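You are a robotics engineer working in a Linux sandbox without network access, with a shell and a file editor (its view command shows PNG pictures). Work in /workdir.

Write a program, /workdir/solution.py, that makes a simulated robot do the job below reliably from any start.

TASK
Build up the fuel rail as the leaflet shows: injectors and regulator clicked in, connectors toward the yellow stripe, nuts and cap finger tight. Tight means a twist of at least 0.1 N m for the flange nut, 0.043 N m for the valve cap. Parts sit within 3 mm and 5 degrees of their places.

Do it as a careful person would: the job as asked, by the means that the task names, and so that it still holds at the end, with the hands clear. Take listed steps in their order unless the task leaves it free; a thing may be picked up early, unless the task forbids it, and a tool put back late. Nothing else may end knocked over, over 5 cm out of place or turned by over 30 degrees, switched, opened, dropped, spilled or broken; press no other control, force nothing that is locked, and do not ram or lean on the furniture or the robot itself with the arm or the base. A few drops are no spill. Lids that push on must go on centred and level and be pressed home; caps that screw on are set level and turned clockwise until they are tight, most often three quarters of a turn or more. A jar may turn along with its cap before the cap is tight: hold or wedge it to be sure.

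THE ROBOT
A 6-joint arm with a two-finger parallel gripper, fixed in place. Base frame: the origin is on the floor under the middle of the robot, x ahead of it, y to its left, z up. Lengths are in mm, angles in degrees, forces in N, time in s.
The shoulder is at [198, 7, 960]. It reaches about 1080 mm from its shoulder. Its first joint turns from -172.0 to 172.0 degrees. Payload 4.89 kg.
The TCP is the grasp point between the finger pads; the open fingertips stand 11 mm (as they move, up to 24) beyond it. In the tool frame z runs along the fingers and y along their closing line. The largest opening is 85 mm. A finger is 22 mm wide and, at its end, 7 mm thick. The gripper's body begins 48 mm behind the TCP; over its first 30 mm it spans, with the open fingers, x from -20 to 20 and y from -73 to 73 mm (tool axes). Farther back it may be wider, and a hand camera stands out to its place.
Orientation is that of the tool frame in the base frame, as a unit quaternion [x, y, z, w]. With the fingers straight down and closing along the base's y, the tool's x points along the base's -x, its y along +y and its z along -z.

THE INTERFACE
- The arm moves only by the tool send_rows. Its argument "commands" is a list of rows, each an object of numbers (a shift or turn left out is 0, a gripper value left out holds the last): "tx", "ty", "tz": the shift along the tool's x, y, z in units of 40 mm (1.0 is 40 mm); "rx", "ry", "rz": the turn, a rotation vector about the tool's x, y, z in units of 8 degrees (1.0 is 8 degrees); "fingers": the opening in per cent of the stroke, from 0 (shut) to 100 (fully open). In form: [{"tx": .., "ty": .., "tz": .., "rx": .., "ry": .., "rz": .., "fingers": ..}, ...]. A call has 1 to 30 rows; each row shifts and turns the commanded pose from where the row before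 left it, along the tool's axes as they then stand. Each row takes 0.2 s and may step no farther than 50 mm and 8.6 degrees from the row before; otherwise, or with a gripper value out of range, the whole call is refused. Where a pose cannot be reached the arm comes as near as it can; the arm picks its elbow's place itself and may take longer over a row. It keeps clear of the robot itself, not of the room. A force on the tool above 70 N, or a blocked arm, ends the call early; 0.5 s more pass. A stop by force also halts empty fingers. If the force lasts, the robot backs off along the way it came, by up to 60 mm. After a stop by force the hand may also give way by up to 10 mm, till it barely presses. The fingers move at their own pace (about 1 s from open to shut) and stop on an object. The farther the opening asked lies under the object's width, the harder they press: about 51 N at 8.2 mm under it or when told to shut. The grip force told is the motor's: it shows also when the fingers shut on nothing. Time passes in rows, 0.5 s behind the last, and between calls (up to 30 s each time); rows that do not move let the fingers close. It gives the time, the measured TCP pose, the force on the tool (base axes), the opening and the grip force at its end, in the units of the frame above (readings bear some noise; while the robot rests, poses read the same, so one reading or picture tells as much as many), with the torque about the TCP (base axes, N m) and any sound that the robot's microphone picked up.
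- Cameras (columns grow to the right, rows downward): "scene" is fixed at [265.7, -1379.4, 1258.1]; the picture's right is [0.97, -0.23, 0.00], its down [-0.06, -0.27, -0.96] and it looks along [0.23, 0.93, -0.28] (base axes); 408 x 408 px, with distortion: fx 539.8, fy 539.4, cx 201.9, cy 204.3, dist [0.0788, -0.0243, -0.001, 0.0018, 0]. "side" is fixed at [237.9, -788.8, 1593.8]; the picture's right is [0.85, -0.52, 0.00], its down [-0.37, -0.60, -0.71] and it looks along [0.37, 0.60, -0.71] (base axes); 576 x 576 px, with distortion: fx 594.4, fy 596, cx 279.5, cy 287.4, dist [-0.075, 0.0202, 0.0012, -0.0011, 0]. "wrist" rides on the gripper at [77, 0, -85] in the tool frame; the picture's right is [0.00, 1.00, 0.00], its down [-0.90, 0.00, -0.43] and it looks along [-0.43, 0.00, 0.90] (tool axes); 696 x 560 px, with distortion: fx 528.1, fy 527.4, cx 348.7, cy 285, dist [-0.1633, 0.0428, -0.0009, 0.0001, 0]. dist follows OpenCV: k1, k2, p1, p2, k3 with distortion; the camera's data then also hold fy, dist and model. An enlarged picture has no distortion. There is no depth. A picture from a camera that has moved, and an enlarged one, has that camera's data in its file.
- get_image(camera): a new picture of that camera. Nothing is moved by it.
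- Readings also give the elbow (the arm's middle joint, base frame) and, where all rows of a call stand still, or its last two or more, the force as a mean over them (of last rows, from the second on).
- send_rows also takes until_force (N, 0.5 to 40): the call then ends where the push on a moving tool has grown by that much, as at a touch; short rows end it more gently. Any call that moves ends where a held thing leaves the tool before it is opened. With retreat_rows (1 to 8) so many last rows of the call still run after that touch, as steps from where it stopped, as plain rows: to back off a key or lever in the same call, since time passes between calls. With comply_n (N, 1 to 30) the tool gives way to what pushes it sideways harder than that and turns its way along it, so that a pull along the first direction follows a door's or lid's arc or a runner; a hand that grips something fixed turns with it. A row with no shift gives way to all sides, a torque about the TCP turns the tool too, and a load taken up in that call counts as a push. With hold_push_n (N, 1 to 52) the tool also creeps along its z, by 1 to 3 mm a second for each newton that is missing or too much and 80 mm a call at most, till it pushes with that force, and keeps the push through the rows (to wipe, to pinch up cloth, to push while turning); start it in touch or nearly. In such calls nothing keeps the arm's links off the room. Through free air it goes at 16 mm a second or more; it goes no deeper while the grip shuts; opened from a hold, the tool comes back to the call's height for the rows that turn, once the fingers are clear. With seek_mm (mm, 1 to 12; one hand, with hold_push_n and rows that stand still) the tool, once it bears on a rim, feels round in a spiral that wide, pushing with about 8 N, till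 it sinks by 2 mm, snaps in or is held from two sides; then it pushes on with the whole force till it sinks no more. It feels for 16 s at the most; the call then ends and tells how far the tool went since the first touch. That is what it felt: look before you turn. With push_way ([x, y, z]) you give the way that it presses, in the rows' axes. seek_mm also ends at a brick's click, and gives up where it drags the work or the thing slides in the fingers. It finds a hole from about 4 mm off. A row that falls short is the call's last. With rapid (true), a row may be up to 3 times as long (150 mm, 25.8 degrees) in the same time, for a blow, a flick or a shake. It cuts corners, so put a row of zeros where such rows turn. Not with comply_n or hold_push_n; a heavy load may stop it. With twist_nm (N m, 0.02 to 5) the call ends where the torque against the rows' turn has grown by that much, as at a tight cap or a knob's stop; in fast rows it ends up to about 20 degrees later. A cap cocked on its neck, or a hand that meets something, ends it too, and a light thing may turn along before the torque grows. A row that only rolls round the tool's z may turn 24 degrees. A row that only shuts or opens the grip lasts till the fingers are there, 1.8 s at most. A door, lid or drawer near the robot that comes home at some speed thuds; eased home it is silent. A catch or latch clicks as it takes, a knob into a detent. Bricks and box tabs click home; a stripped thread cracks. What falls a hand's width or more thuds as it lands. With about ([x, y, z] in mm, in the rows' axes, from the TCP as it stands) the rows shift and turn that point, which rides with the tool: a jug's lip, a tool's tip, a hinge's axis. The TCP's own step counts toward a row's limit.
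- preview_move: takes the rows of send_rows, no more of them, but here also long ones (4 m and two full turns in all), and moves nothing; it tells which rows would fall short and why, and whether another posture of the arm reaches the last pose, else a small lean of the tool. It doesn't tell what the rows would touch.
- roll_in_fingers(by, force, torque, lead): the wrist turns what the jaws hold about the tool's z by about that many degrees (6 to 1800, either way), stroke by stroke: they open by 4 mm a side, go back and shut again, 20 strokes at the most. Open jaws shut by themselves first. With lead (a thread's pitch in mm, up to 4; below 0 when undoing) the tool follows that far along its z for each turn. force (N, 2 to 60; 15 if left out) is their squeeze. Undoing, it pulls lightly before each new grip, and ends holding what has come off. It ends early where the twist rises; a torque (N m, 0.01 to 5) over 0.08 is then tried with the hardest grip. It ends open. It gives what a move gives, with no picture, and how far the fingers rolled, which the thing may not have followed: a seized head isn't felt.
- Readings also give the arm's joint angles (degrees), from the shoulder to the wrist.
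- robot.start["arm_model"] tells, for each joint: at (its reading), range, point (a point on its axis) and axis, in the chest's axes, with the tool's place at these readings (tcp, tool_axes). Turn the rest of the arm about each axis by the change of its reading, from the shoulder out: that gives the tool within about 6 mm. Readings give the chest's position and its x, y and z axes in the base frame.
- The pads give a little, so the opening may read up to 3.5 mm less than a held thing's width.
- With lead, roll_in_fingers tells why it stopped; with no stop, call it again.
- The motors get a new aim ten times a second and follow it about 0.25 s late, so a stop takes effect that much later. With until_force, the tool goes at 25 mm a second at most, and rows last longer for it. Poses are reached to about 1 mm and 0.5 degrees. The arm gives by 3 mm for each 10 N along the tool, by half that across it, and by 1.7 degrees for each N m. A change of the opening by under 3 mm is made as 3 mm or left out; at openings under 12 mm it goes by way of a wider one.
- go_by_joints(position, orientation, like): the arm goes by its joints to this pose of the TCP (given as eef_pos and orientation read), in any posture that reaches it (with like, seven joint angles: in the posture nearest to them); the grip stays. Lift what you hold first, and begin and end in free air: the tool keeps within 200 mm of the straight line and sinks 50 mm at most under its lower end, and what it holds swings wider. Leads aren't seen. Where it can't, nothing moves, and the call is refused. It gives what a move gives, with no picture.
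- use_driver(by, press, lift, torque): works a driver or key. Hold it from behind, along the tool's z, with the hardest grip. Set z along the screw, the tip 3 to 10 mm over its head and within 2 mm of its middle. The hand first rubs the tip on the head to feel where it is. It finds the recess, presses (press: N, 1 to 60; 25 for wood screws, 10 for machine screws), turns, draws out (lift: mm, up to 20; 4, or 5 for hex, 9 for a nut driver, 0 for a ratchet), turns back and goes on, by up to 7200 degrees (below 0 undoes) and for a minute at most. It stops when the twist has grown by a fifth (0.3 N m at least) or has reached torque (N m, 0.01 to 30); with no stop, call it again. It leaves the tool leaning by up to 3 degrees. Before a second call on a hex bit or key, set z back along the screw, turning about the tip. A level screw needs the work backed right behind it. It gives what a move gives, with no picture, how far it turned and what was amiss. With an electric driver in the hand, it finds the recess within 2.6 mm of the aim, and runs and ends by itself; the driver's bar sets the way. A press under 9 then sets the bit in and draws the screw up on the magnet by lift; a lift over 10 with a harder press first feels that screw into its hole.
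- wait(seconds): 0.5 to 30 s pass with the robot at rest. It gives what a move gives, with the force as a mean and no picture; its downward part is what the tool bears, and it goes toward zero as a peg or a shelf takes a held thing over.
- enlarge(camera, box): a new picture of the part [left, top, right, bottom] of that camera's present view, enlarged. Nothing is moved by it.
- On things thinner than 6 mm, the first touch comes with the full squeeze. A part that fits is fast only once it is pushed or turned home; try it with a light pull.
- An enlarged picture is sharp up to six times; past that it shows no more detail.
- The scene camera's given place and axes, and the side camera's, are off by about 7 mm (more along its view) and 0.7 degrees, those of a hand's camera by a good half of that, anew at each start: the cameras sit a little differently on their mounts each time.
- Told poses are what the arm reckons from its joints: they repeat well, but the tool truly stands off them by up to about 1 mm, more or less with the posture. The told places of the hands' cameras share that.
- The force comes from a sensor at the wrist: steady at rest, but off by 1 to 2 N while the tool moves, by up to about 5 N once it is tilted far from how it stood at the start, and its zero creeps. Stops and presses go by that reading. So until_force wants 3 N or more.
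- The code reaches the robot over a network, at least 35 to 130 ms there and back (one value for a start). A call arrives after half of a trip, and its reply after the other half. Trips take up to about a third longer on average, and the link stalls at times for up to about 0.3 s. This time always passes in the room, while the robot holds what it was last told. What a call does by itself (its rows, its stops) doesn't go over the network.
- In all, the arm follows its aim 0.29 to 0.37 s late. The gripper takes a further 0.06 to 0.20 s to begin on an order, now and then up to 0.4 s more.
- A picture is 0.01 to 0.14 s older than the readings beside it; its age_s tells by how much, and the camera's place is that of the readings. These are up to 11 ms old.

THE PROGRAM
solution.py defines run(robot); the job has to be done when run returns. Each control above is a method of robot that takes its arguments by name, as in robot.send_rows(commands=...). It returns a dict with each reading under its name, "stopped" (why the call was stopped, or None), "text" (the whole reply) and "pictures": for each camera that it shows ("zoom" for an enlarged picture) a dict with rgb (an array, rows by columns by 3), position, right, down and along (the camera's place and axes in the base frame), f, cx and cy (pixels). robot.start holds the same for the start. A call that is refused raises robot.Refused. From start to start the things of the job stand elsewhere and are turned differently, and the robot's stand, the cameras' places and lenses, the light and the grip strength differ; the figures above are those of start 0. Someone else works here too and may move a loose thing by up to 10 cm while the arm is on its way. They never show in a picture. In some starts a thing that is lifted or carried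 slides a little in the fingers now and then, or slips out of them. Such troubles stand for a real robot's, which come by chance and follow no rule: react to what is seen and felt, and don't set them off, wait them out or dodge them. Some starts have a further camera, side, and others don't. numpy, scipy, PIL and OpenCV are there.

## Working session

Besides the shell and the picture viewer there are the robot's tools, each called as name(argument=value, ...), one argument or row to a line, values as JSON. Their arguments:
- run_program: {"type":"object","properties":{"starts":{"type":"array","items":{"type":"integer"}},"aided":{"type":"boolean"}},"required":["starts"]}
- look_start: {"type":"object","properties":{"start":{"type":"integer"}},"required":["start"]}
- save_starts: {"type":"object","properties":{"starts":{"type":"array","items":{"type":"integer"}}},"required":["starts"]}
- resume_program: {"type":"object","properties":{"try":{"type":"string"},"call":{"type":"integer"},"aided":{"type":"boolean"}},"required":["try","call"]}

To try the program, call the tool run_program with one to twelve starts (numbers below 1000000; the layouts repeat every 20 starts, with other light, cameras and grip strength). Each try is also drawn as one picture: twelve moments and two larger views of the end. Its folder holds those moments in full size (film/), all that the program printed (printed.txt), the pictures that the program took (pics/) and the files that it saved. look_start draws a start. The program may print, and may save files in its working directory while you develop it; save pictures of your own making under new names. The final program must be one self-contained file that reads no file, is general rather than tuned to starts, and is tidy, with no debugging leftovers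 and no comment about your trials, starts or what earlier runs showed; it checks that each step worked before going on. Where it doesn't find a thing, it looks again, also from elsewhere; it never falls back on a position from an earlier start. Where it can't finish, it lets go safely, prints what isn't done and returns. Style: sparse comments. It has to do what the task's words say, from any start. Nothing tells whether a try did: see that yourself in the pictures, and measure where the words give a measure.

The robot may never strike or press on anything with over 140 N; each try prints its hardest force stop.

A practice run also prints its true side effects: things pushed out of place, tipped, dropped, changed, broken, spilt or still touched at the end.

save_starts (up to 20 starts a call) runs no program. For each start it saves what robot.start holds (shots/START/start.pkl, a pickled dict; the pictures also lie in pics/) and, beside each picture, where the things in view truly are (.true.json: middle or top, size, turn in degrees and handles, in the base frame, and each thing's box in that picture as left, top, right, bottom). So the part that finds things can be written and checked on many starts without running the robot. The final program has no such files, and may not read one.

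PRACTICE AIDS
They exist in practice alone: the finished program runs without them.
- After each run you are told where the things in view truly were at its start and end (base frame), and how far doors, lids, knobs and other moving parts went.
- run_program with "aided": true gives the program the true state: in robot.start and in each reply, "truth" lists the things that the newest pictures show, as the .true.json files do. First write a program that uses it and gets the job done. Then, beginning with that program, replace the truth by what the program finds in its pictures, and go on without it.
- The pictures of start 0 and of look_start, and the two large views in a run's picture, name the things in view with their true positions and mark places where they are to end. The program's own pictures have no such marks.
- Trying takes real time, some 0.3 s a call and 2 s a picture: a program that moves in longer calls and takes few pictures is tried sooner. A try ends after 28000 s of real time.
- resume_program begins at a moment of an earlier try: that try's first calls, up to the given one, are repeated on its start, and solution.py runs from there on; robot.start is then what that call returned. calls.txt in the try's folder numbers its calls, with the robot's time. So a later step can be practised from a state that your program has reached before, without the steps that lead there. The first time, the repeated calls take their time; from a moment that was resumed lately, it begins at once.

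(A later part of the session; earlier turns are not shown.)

View /tmp/a.png

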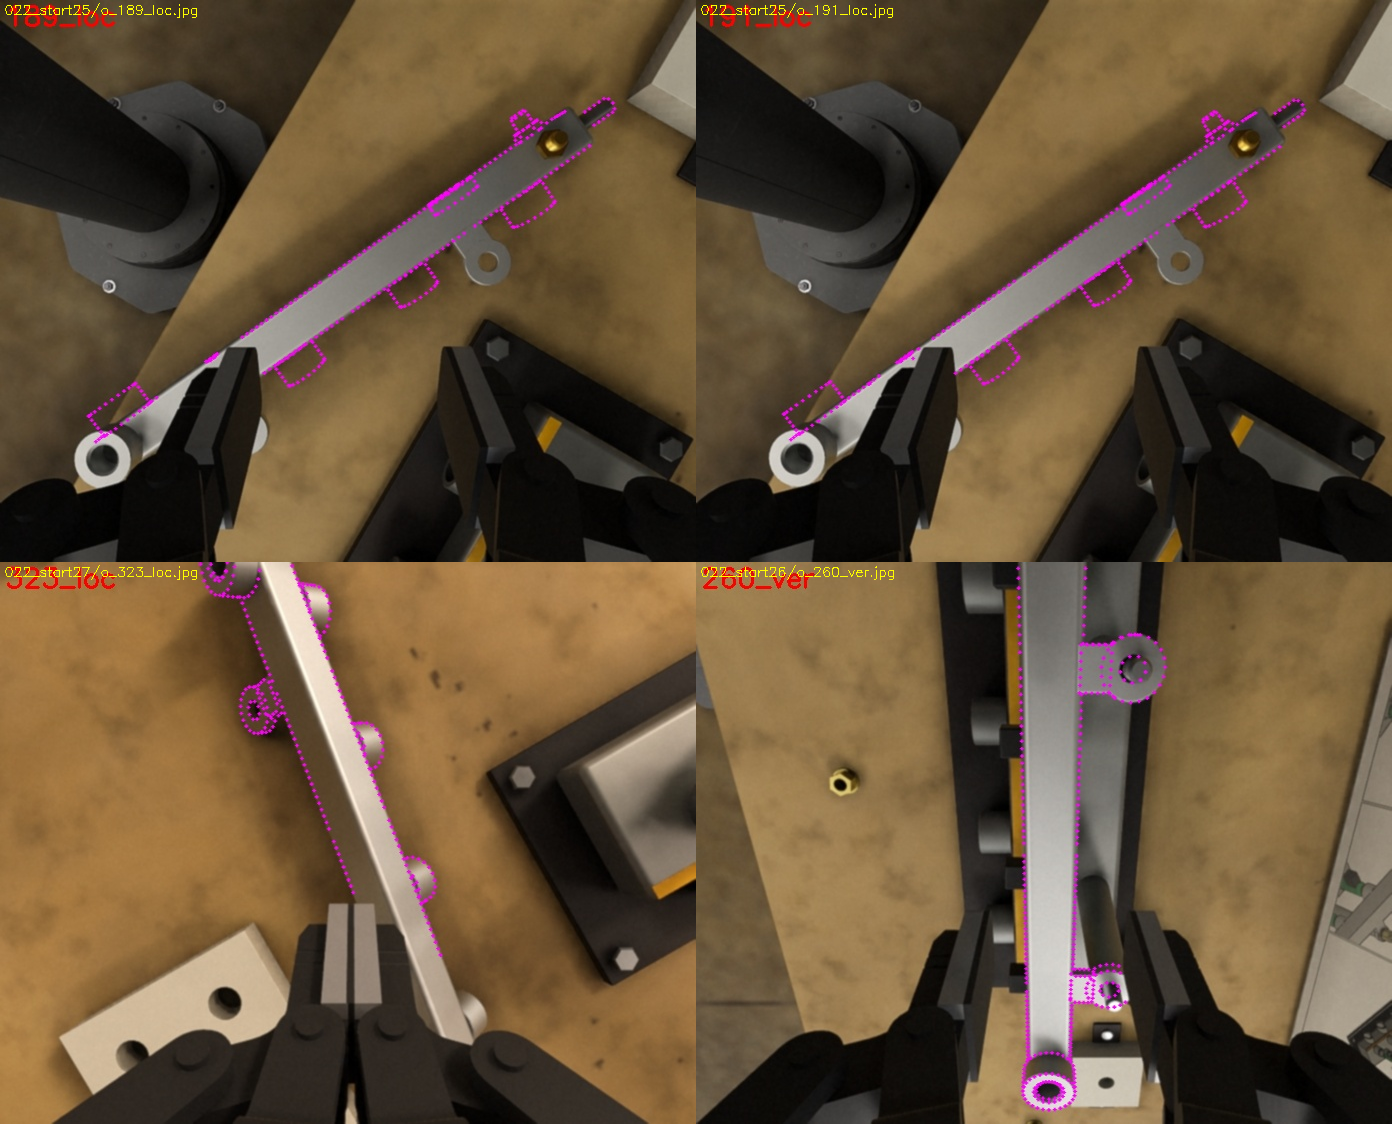

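```bash
cd /workdir && wc -l src/*.py && cat src/a_geom.py src/b_solids.py src/c_parts.py
```

```text
  106 src/a_geom.py
  167 src/b_solids.py
  242 src/c_parts.py
   66 src/d_kin.py
  161 src/e_vision.py
  322 src/f_find.py
   65 src/g_arm.py
  196 src/h_plan.py
  160 src/i_sight.py
  387 src/j_job.py
 1872 total
"""Builds up the fuel rail: injectors, rail, flange nuts, regulator, valve cap.

Parts are found by colour in the hand camera's pictures and measured by fitting solid models
to their edges. Parts that lie on their side are stood up in the white blocks and taken anew
from above. Lengths are in mm, angles in degrees, poses are 4 x 4 matrices.
"""
from dataclasses import dataclass
from functools import lru_cache
from itertools import islice, product

import cv2
import numpy as np
from scipy.spatial.transform import Rotation

X, Y, Z = np.eye(3)


class Trouble(Exception):
    """A step did not work out."""


# ---------------------------------------------------------------- geometry

def norm(v):
    return float(np.linalg.norm(v))


def unit(v):
    v = np.asarray(v, float)
    return v / np.maximum(np.linalg.norm(v, axis=-1, keepdims=True), 1e-9)


def frame(axes=np.eye(3), origin=(0, 0, 0)):
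    pose = np.eye(4)
    pose[:3, :3], pose[:3, 3] = axes, origin
    return pose


def shift(v):
    return frame(origin=v)


def spin(axis, angle):
    return frame(Rotation.from_rotvec(unit(axis) * angle, degrees=True).as_matrix())


def nudge(step):
    return frame(Rotation.from_rotvec(step[3:6], degrees=True).as_matrix(), step[:3])


def inverse(pose):
    return frame(pose[:3, :3].T, -pose[:3, :3].T @ pose[:3, 3])


def carry(pose, points):
    return np.asarray(points, float) @ pose[:3, :3].T + pose[:3, 3]


def pointing(z, x=None, origin=(0, 0, 0)):
    """The frame with this z axis whose x axis is nearest to x."""
    z = unit(z)
    if x is None or norm(np.cross(z, x)) < 1e-6:
        x = X if abs(z[0]) < 0.9 else Y
    y = unit(np.cross(z, x))
    return frame(np.column_stack([np.cross(y, z), y, z]), origin)


def turn_of(pose):
    return Rotation.from_matrix(pose[:3, :3]).as_rotvec(degrees=True)


def difference(a, b):
    """Shift and turn from pose a to pose b, in the axes of a."""
    step = inverse(a) @ b
    return np.r_[step[:3, 3], turn_of(step)]


def angle_between(a, b):
    return float(np.degrees(np.arccos(np.clip(unit(a) @ unit(b), -1, 1))))


def heading(angle):
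    a = np.radians(angle)
    return np.stack([np.cos(a), np.sin(a), np.zeros_like(a)], -1)


def bearing(v):
    return float(np.degrees(np.arctan2(v[1], v[0])))


def wrap(angle, period=360.0):
    return (angle + period / 2) % period - period / 2


def ball(point, radius):
    """Some points all round a point."""
    return point + radius * unit([way for way in product((-1, 0, 1), repeat=3) if any(way)])


def straight(a, b, step=10.0, turn=4.0):
    """Poses on the straight way from a to b, without a."""
    d = difference(a, b)
    n = int(max(1, np.ceil(norm(d[:3]) / step), np.ceil(norm(d[3:]) / turn)))
    return [a @ nudge(d * i / n) for i in range(1, n + 1)]


# ---------------------------------------------------------------- solid models

NOTHING, STEEL, GREEN, BLUE, BRASS, BLACK, WHITE, YELLOW = range(8)
FACES = 18


@dataclass
class Solids:
    """Convex bodies, each with its faces (normal, offset), corners, a ball around it and its stuff."""
    faces: np.ndarray
    corners: np.ndarray
    balls: np.ndarray
    stuff: np.ndarray

    def at(self, pose):
        normals = self.faces[..., :3] @ pose[:3, :3].T
        offsets = self.faces[..., 3] + normals @ pose[:3, 3]
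        balls = np.c_[carry(pose, self.balls[:, :3]), self.balls[:, 3]]
        return Solids(np.concatenate([normals, offsets[..., None]], -1), carry(pose, self.corners), balls, self.stuff)

    def only(self, keep):
        return Solids(self.faces[keep], self.corners[keep], self.balls[keep], self.stuff[keep])

    def near(self, point, radius):
        return self.only((self.faces[..., :3] @ point - self.faces[..., 3]).max(1) < radius)

    @staticmethod
    def join(parts):
        empty = np.zeros((0, FACES, 4)), np.zeros((0, 2 * FACES, 3)), np.zeros((0, 4)), np.zeros(0, int)
        return Solids(*map(np.concatenate, zip(empty, *((p.faces, p.corners, p.balls, p.stuff) for p in parts))))

    def cast(self, eye, rays):
        """How far each ray gets, and the stuff that it meets there."""
        centres = self.balls[:, :3] - eye
        aside = (centres ** 2).sum(1) - (rays @ centres.T) ** 2
        ray, body = np.nonzero(aside < self.balls[:, 3] ** 2)
        faces = self.faces[body]
        rate = np.einsum('nfk,nk->nf', faces[..., :3], rays[ray])
        rate[np.abs(rate) < 1e-9] = 1e-9
        t = (faces[..., 3] - faces[..., :3] @ eye) / rate
        enter, leave = np.where(rate < 0, t, -1e9).max(1), np.where(rate > 0, t, 1e9).min(1)
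        order = np.flatnonzero((enter < leave) & (enter > 0))
        order = order[np.argsort(-enter[order])]
        depth, stuff = np.full(len(rays), np.inf), np.full(len(rays), NOTHING)
        depth[ray[order]], stuff[ray[order]] = enter[order], self.stuff[body[order]]
        return depth, stuff

    def clearance(self, points, radius=0.0, far=15.0):
        """The least gap between the bodies and balls around some points, up to far."""
        low, high = self.corners.min(1) - far - radius, self.corners.max(1) + far + radius
        least = far
        for body in np.flatnonzero(np.all((low < points.max(0)) & (high > points.min(0)), axis=1)):
            close = points[np.all((points > low[body]) & (points < high[body]), axis=1)]
            gaps = (close @ self.faces[body, :, :3].T - self.faces[body, :, 3]).max(1)
            least = min(least, np.min(gaps, initial=np.inf) - radius)
        return float(least)


class Shape:
    """A thing in its own frame: bodies, the edges that a camera sees, and points on its skin."""

    def __init__(self, grain=3.0):
        self.grain = grain
        self.bodies, self.lines, self.rings, self.cones, self.patches = [], [], [], [], []

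    def body(self, lower, upper, stuff, place):
        """The body between two polygons with their corners counter-clockwise."""
        lower, upper = carry(place, lower), carry(place, upper)
        sides = unit(np.cross(np.roll(lower, -1, 0) - lower, upper - lower))
        axis = unit(np.cross(lower[1] - lower[0], lower[2] - lower[1]))
        normals = np.vstack([sides, -axis, axis])
        offsets = (normals * np.vstack([lower, lower[0], upper[0]])).sum(1)
        corners = np.vstack([lower, upper])
        middle = corners.mean(0)
        bound = np.r_[middle, np.linalg.norm(corners - middle, axis=1).max()]
        faces, corners = np.resize(np.c_[normals, offsets], (1, FACES, 4)), np.resize(corners, (1, 2 * FACES, 3))
        self.bodies.append(Solids(faces, corners, bound[None], np.array([stuff])))
        pitch = max(self.grain, bound[3] / 12)
        for a, b, c, d, normal in zip(lower, np.roll(lower, -1, 0), upper, np.roll(upper, -1, 0), sides):
            self.patch(a, b, c, d, normal, stuff, pitch)
        for polygon, normal in ((lower, -axis), (upper, axis)):
            half = len(polygon) // 2
            for i in range(half - 1):
                self.patch(polygon[i], polygon[i + 1], polygon[-1 - i], polygon[-2 - i], normal, stuff, pitch)
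        return lower, upper

    def patch(self, a, b, c, d, normal, stuff, pitch):
        wide, long = (norm(b - a) + norm(d - c)) / 2, (norm(c - a) + norm(d - b)) / 2
        n, m = (max(1, round(size / pitch)) for size in (wide, long))
        u, v = (g.reshape(-1, 1) for g in np.meshgrid((np.arange(n) + 0.5) / n, (np.arange(m) + 0.5) / m))
        points = (a + u * (b - a)) * (1 - v) + (c + u * (d - c)) * v
        self.patches.append(np.c_[points, np.tile([*normal, stuff, wide * long / (n * m)], (n * m, 1))])

    def prism(self, outline, z0, z1, stuff, place=np.eye(4), edges=True):
        outline = np.asarray(outline, float)
        lower, upper = self.body(*(np.c_[outline, np.full(len(outline), z)] for z in (z0, z1)), stuff, place)
        if edges:
            for a, b in ((lower, np.roll(lower, -1, 0)), (upper, np.roll(upper, -1, 0)), (lower, upper)):
                self.lines += zip(a, b)

    def box(self, xs, ys, zs, stuff, place=np.eye(4), edges=True):
        (x0, x1), (y0, y1) = sorted(xs), sorted(ys)
        self.prism([(x0, y0), (x1, y0), (x1, y1), (x0, y1)], *zs, stuff, place, edges)

    def hexagon(self, flats, z0, z1, stuff, place=np.eye(4), edges=True):
        self.prism(flats / np.sqrt(3) * heading(np.arange(0, 360, 60))[:, :2], z0, z1, stuff, place, edges)

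    def turned(self, profile, stuff, place=np.eye(4), edges=True):
        """A body of revolution through the points (radius, height)."""
        circle = heading(np.arange(FACES - 2) * 360 / (FACES - 2))
        for (r0, z0), (r1, z1) in zip(profile, profile[1:]):
            self.body(r0 * circle + z0 * Z, r1 * circle + z1 * Z, stuff, place)
        if edges:
            self.contour(profile, place)

    def contour(self, profile, place=np.eye(4)):
        self.cones += [(place, *lower, *upper, 180) for lower, upper in zip(profile, profile[1:])]
        for r, z in profile:
            self.ring(r, z, place)

    def fillet(self, a, b, radius, outward):
        """A rounded edge around the line from a to b."""
        along = np.subtract(b, a)
        self.cones.append((pointing(along, outward, a), radius, 0, radius, norm(along), 45))

    def ring(self, radius, z, place=np.eye(4), sunk=0.0):
        self.rings.append((place @ shift(z * Z), radius, sunk))

    def hole(self, radius, z, place=np.eye(4)):
        self.turned([(radius, z - 0.1), (radius, z + 0.05)], BLACK, place, edges=False)
        self.ring(radius, z, place)

    def done(self):
        self.solids = Solids.join(self.bodies)
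        skin = np.vstack(self.patches)
        outside = skin[:, :3] + 0.3 * skin[:, 3:6]
        gaps = (np.einsum('bfk,nk->nbf', self.solids.faces[..., :3], outside) - self.solids.faces[..., 3]).max(2)
        self.skin = skin[gaps.min(1) > 0]
        corners = self.solids.corners.reshape(-1, 3)
        self.middle = (corners.min(0) + corners.max(0)) / 2
        self.radius = np.linalg.norm(corners - self.middle, axis=1).max()
        points = np.vstack([corners, self.skin[:, :3]])
        self.points = points[np.unique(np.round(points / self.grain), axis=0, return_index=True)[1]]
        return self

    def edges(self, eye, pitch):
        """Rows (point, tangent, sunk) on every edge and on the outlines seen from the eye."""
        lines = list(self.lines)
        for place, r0, z0, r1, z1, arc in self.cones:
            e = carry(inverse(place), eye)
            cosine = (r0 + (r1 - r0) / (z1 - z0) * (e[2] - z0)) / max(np.hypot(e[0], e[1]), 1e-6)
            if abs(cosine) < 1:
                angles = wrap(bearing(e) + np.degrees(np.arccos(cosine)) * np.array([-1, 1]))
                for way in heading(angles[np.abs(angles) <= arc]):
                    lines.append(carry(place, [r0 * way + z0 * Z, r1 * way + z1 * Z]))
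        rows = [np.zeros((0, 7))]
        for a, b in lines:
            n = min(round(norm(b - a) / pitch), 30)
            u = (np.arange(n)[:, None] + 1) / (n + 1)
            rows.append(np.c_[a + u * (b - a), np.tile([*unit(b - a), 0], (n, 1))])
        for place, radius, sunk in self.rings:
            angles = np.linspace(0, 360, int(np.clip(6.3 * radius / pitch, 8, 60)), endpoint=False)
            tangents = heading(angles + 90) @ place[:3, :3].T
            rows.append(np.c_[carry(place, radius * heading(angles)), tangents, np.full(len(angles), sunk)])
        return np.vstack(rows)


# ---------------------------------------------------------------- the things of the job

# The manifold's frame lies on the bench, with x along the bores and -y toward the stripe.
BORES = (-105, -35, 35, 105)
STUDS = ((-70, 28), (70, 28))
BOSS_TOP, POST_TOP, STUD_TOP = 52.0, 125.0, 140.0
# The rail's frame lies under its cups.
BAR_Z, EAR_UNDER, EAR_TOP = 23.1, 29.7, 34.5
PORT_X, PORT_TOP, VALVE_X, VALVE_BASE, VALVE_TOP = 125.0, 45.8, -125.0, 37.4, 45.3
INJECTOR_STUB, REGULATOR_STUB = 13.2, 10.0
REGULATOR_SEAT, CAP_SEAT = 36.8, 38.3
NUT_SEAT = POST_TOP + EAR_TOP - EAR_UNDER
BENCH = 740.0           # a first guess at the bench's height, until it is measured
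WORK_SIDE, WORK_FRONT, WORK_BACK = 600, -210, 320  # the clear part of the bench around the manifold
OPEN = 85.2
MOUNT = pointing([-0.4302, 0, 0.9028], Y, [76.3, -1.2, -84.7])


def manifold_shape(fine=True):
    s = Shape(5)
    s.box((-174.7, 174.7), (-61.7, 61.7), (0, 7.7), BLACK)
    s.box((-150, 150), (-23, 45), (7.7, 36), STEEL, edges=False)
    s.box((-148.2, 148.2), (-22.7, -16.5), (36, 36.3), YELLOW)
    for x, y in product((-165, 165), (-52, 52)):
        s.turned([(6.5, 7.7), (6.5, 12)], STEEL, shift([x, y, 0]), edges=False)
    for x in BORES:
        place = shift([x, 0, 0])
        s.turned([(13.9, 36), (13.9, BOSS_TOP)], STEEL, place, fine)
        s.turned([(13.6, 23), (13.6, 43.9)], STEEL, place @ shift(22 * Z) @ spin(X, 90), fine)
        if fine:
            s.ring(8.4, BOSS_TOP, place)
            s.ring(7.2, BOSS_TOP - 1.3, place, sunk=2)
    for x, y in STUDS:
        s.turned([(11, 36), (9, POST_TOP)], STEEL, shift([x, y, 0]), fine)
        s.turned([(3.95, POST_TOP), (3.95, STUD_TOP - 0.8), (3.3, STUD_TOP)], STEEL, shift([x, y, 0]), fine)
    return s.done()


def block_shape(half_x, half_y, height, holes, radius):
    s = Shape(5)
    s.box((-half_x, half_x), (-half_y, half_y), (0, height), WHITE)
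    for x, y in holes:
        s.hole(radius, height, shift([x, y, 0]))
    for way in (-1, 1):
        s.box((way * half_x, way * (half_x + 21.9)), (-11.9, 11.9), (0, 2.7), BLACK)
        s.turned([(4.7, 2.7), (4.7, 6)], STEEL, shift([way * (half_x + 12), 0, 0]), edges=False)
    return s.done()


def leaflet_shape():
    s = Shape(10)
    s.box((-210, 210), (0, 3), (0, 298), STEEL, spin(X, -27.5))
    return s.done()


def injector_shape():
    s = Shape(2)
    s.turned([(5.1, 0), (7.05, 2.5), (7.05, 5.2)], STEEL)
    s.turned([(7.15, 5.2), (7.15, 7.35)], BLUE)
    s.turned([(7.05, 7.35), (7.05, INJECTOR_STUB)], STEEL)
    s.turned([(10.5, INJECTOR_STUB), (10.5, 25.4)], STEEL)
    s.turned([(9.5, 25.4), (9.5, 49.5), (6.5, 53.45)], GREEN)
    s.turned([(6.5, 53.45), (6.5, 60.3)], STEEL)
    s.turned([(6.75, 60.3), (6.75, 62.4)], BLUE)
    s.turned([(6.5, 62.4), (6.5, 64.55), (4, 68)], STEEL)
    s.box((6.5, 23.9), (-6.75, 6.75), (35.3, 46.6), BLACK)
    return s.done()


def rail_shape():
    s = Shape(3)
    corners, axis = np.array([(7.9, 7.1), (-7.9, 7.1), (-7.9, -7.1), (7.9, -7.1)]), shift(BAR_Z * Z) @ pointing(X, Y)
    section = np.repeat(corners, 3, 0) + 3 * heading(np.add.outer([0, 90, 180, 270], [0, 45, 90]).ravel())[:, :2]
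    for x in (-145, -72.5, 0, 72.5):
        s.prism(section, x, x + 72.5, STEEL, axis, edges=False)
        for y, z in corners:
            s.fillet((x, y, BAR_Z + z), (x + 72.5, y, BAR_Z + z), 3, np.sign([0, y, z]))
    for x, z in product((-142, 142), (-7.1, 7.1)):
        s.fillet((x, -8, BAR_Z + z), (x, 8, BAR_Z + z), 3, np.sign([x, 0, z]))
    for x in BORES:
        s.turned([(11.4, 0), (11.4, 13)], STEEL, shift([x, 0, 0]))
    for x, y in STUDS:
        s.turned([(10.9, EAR_UNDER), (10.9, EAR_TOP)], STEEL, shift([x, y, 0]))
        s.ring(4.4, EAR_TOP, shift([x, y, 0]))
        s.box((x - 7.8, x + 7.8), (10, y - 7.6), (EAR_UNDER, EAR_TOP), STEEL)
    s.turned([(12.9, 33.2), (12.9, PORT_TOP)], STEEL, shift(PORT_X * X))
    s.ring(7.5, PORT_TOP, shift(PORT_X * X))
    s.ring(6.3, PORT_TOP - 1, shift(PORT_X * X), sunk=2)
    s.hexagon(12.1, 33.2, VALVE_BASE, BRASS, shift(VALVE_X * X) @ spin(Z, 30))
    s.turned([(3.9, VALVE_BASE), (3.9, VALVE_TOP - 1), (3.1, VALVE_TOP)], BRASS, shift(VALVE_X * X))
    s.turned([(4, 145), (4, 164.3)], STEEL, shift(BAR_Z * Z) @ spin(Y, -90))
    return s.done()


def regulator_shape():
    s = Shape(2.5)
    s.turned([(3.9, 0), (6, 2), (6, REGULATOR_STUB)], STEEL)
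    s.turned([(15.9, REGULATOR_STUB), (18.4, 12.8), (18.4, 33.9), (11.9, 40)], BRASS)
    s.contour([(19.7, 21.4), (19.7, 24.5)])
    s.turned([(2.5, 40), (2.5, 50)], BRASS)
    return s.done()


def nut_shape():
    s = Shape(1.5)
    s.turned([(8.85, 0), (8.85, 1.8)], BRASS)
    s.hexagon(13, 1.8, 10.3, BRASS)
    s.hole(4.3, 10.3)
    s.hole(4.3, 0, spin(X, 180))
    return s.done()


def cap_shape():
    s = Shape(2)
    s.turned([(7.85, 0), (7.85, 15), (6.9, 16)], BLUE)
    s.hole(4, 0, spin(X, 180))
    return s.done()


def fingertip(gap):
    """How far the fingertips stand beyond the TCP at this opening."""
    return np.sqrt(57.5 ** 2 - (gap / 2 - 5.7) ** 2) - 32.5


def pads_shape(gap):
    s = Shape(3)
    tip = fingertip(gap) + 0.45
    for way in (-1, 1):
        inner, back, outer = way * (gap / 2 + np.array([0.15, 1.5, 6.6]))
        s.box((-11, 11), (inner, back), (tip - 37.5, tip), BLACK, edges=False)
        s.box((-11, 11), (back, outer), (tip - 37.5, tip - 4), STEEL, edges=False)
        s.lines += list(np.array([[(-11, inner, tip - 34), (-11, inner, tip - 6)], [(-7, inner, tip), (7, inner, tip)],
                                  [(11, outer, tip - 34), (11, outer, tip - 6)], [(8.75, back, tip), (8.75, outer, tip)]]))
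    return s.done()


@lru_cache(None)
def hand_shape(gap):
    s = Shape(4)
    g, tip = gap / 2, fingertip(gap)
    for side in (np.eye(4), spin(Z, 180)):
        s.box((-11, 11), (g, g + 7.5), (tip - 37.5, tip), BLACK, side)
        flat = side @ pointing(X, Y)
        s.prism([(g + 5, tip - 5), (g + 5, tip - 45), (g + 30, tip - 45), (g + 13.5, tip - 5)], -7.5, 7.5, BLACK, flat)
        s.prism([(g + 1, tip - 38), (g + 1, tip - 56), (g + 33, tip - 56), (g + 33, tip - 44), (g + 15, tip - 38)],
                -14, 14, BLACK, flat)
        s.prism([(g + 1, tip - 50), (8, -96), (66, -96), (68 + g / 7, -56 - g / 2), (g + 33, tip - 50)], -20, 20, BLACK, flat)
    s.box((-20, 20), (-25, 25), (-101, -47), BLACK)
    s.grain = 8
    s.turned([(39, -200), (39, -100)], BLACK)
    s.box((-56, -30), (-18, 18), (-123, -82), BLACK)
    s.box((-18, 18), (-18, 18), (-32, 2), BLACK, MOUNT)
    s.box((-10, 10), (18, 60), (-24, -10), BLACK, MOUNT)
    s.grain = 4
    return s.done()


def turns(yaws, tilt=0, rolls=(0,)):
    return Rotation.from_euler('ZYZ', list(product(yaws, [tilt], rolls)), degrees=True).as_matrix()


def lying(tilt, roll, shape):
    """The pose in which a shape rests on a level top at the origin, tipped and rolled like this."""
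    pose = spin(Y, tilt) @ spin(Z, roll) @ shift(-shape.middle)
    return shift(-carry(pose, shape.points)[:, 2].min() * Z) @ pose


@dataclass(eq=False)
class Kind:
    name: str
    shape: Shape
    mark: int           # the stuff by which it is spotted
    anchor: tuple       # the middle of that patch
    area: tuple         # the least and most that is seen of it, in mm2
    turns: list         # for each way in which it may rest, how it may be turned
    rests: tuple = ()   # tilts and rolls in which it can be laid on the bench; none if it is fixed
    period: int = 360   # it looks the same when turned by this about z; 0 if round
    leeway: tuple = ((0,), (0,))  # how far the patch's middle may lie off the anchor, along x and y
    sure: float = 0.4   # the least share of its edges that a picture has to show

    @property
    def variants(self):
        """Small turns of it, or for the rail the turns that leave its bar in place."""
        if self is RAIL:
            pivot, moves = BAR_Z * Z, [spin(Z, yaw) @ spin(X, roll) for yaw, roll in product((0, 180), (0, 90, 180, 270))]
        else:
            pivot, moves = self.shape.middle * Z, [spin(axis, 10) for axis in (X, -X, Y, -Y)]
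            moves += [spin(Z, roll) for roll in range(0, self.period or 1, 20 if self is NUT else 24)]
        return [shift(pivot) @ move @ shift(-pivot) for move in moves]


ROUND = range(0, 360, 15)
SMALL_HOLES, LARGE_HOLES = ((0, 0),), tuple(product((-25, 25), (-30, 30)))
SMALL_TOP, LARGE_TOP = 17.7, 22.0
MANIFOLD = Kind('manifold', manifold_shape(), BLACK, (0, 0, 8), (7000, 50000), [turns(range(0, 360, 4))],
                leeway=(range(-100, 101, 25), range(-60, 61, 12)))
LARGE_BLOCK = Kind('injector block', block_shape(50, 55, LARGE_TOP, LARGE_HOLES, 7.7), WHITE, (0, 0, 22),
                   (5000, 18000), [turns(range(0, 180, 5))], period=180, leeway=((-20, 0, 20),) * 2)
SMALL_BLOCK = Kind('regulator block', block_shape(30, 30, SMALL_TOP, SMALL_HOLES, 7), WHITE, (0, 0, 18),
                   (1800, 6000), [turns(range(0, 180, 5))], period=180, leeway=((-10, 0, 10),) * 2)
LEAFLET = Kind('leaflet', leaflet_shape(), STEEL, (0, 0, 0), (0, 0), [])
INJECTOR = Kind('injector', injector_shape(), GREEN, (0, 0, 38), (90, 1500),
                [turns(ROUND, 92, (81,)), turns(ROUND, 92, (-81,)), turns(ROUND), turns(ROUND, 180),
                 *(turns(ROUND, tilt, range(0, 360, 30)) for tilt in (35, 60, 77, 92, 107, 128))],
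                ((92, 81), (92, -81)))
RAIL = Kind('rail', rail_shape(), STEEL, (0, 0, 26), (2000, 14000),
            [turns(range(0, 360, 3)) @ spin(X, roll)[:3, :3] for roll in (0, 90, -55, -160)],
            ((0, 0),), leeway=(range(-90, 91, 30), (0,)), sure=0.22)
REGULATOR = Kind('regulator', regulator_shape(), BRASS, (0, 0, 25), (450, 2400),
                 [*(turns(range(yaw, yaw + 40, 10), 90) for yaw in range(0, 360, 40)),
                  *(turns(ROUND, tilt) for tilt in (0, 45, 68, 112, 140))], ((90, 0),), period=0)
NUT = Kind('flange nut', nut_shape(), BRASS, (0, 0, 5), (45, 480),
           [turns(range(0, 60, 10)), turns(range(0, 60, 10), 180), turns(ROUND, 104, (30,))],
           ((0, 0), (104, 30), (180, 0)), period=60)
CAP = Kind('valve cap', cap_shape(), BLUE, (0, 0, 8), (110, 520),
           [turns([0]), turns([0], 180), turns(ROUND, 90)], ((0, 0), (90, 0), (180, 0)), period=0)
NEEDED = {INJECTOR: 4, RAIL: 1, NUT: 2, REGULATOR: 1, CAP: 1}  # in the leaflet's order


@dataclass(eq=False)
class Thing:
    kind: Kind
    pose: np.ndarray
    quality: float = 0.0  # the share of its edges that the pictures showed
    edges: float = 0.0    # how many were sought
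    colours: float = 1.0  # how well its patch of colour has the right outline
    seen_from: float = np.inf
    seat: object = None   # where it was put
    fitted: bool = False
    tried: tuple = ()     # the grasps that came to nothing

    @property
    def middle(self):
        return carry(self.pose, self.kind.shape.middle)

    @property
    def solids(self):
        return self.kind.shape.solids.at(self.pose)

    @property
    def merit(self):
        return self.quality ** 2 * self.edges ** 0.7 * self.colours ** 3
```

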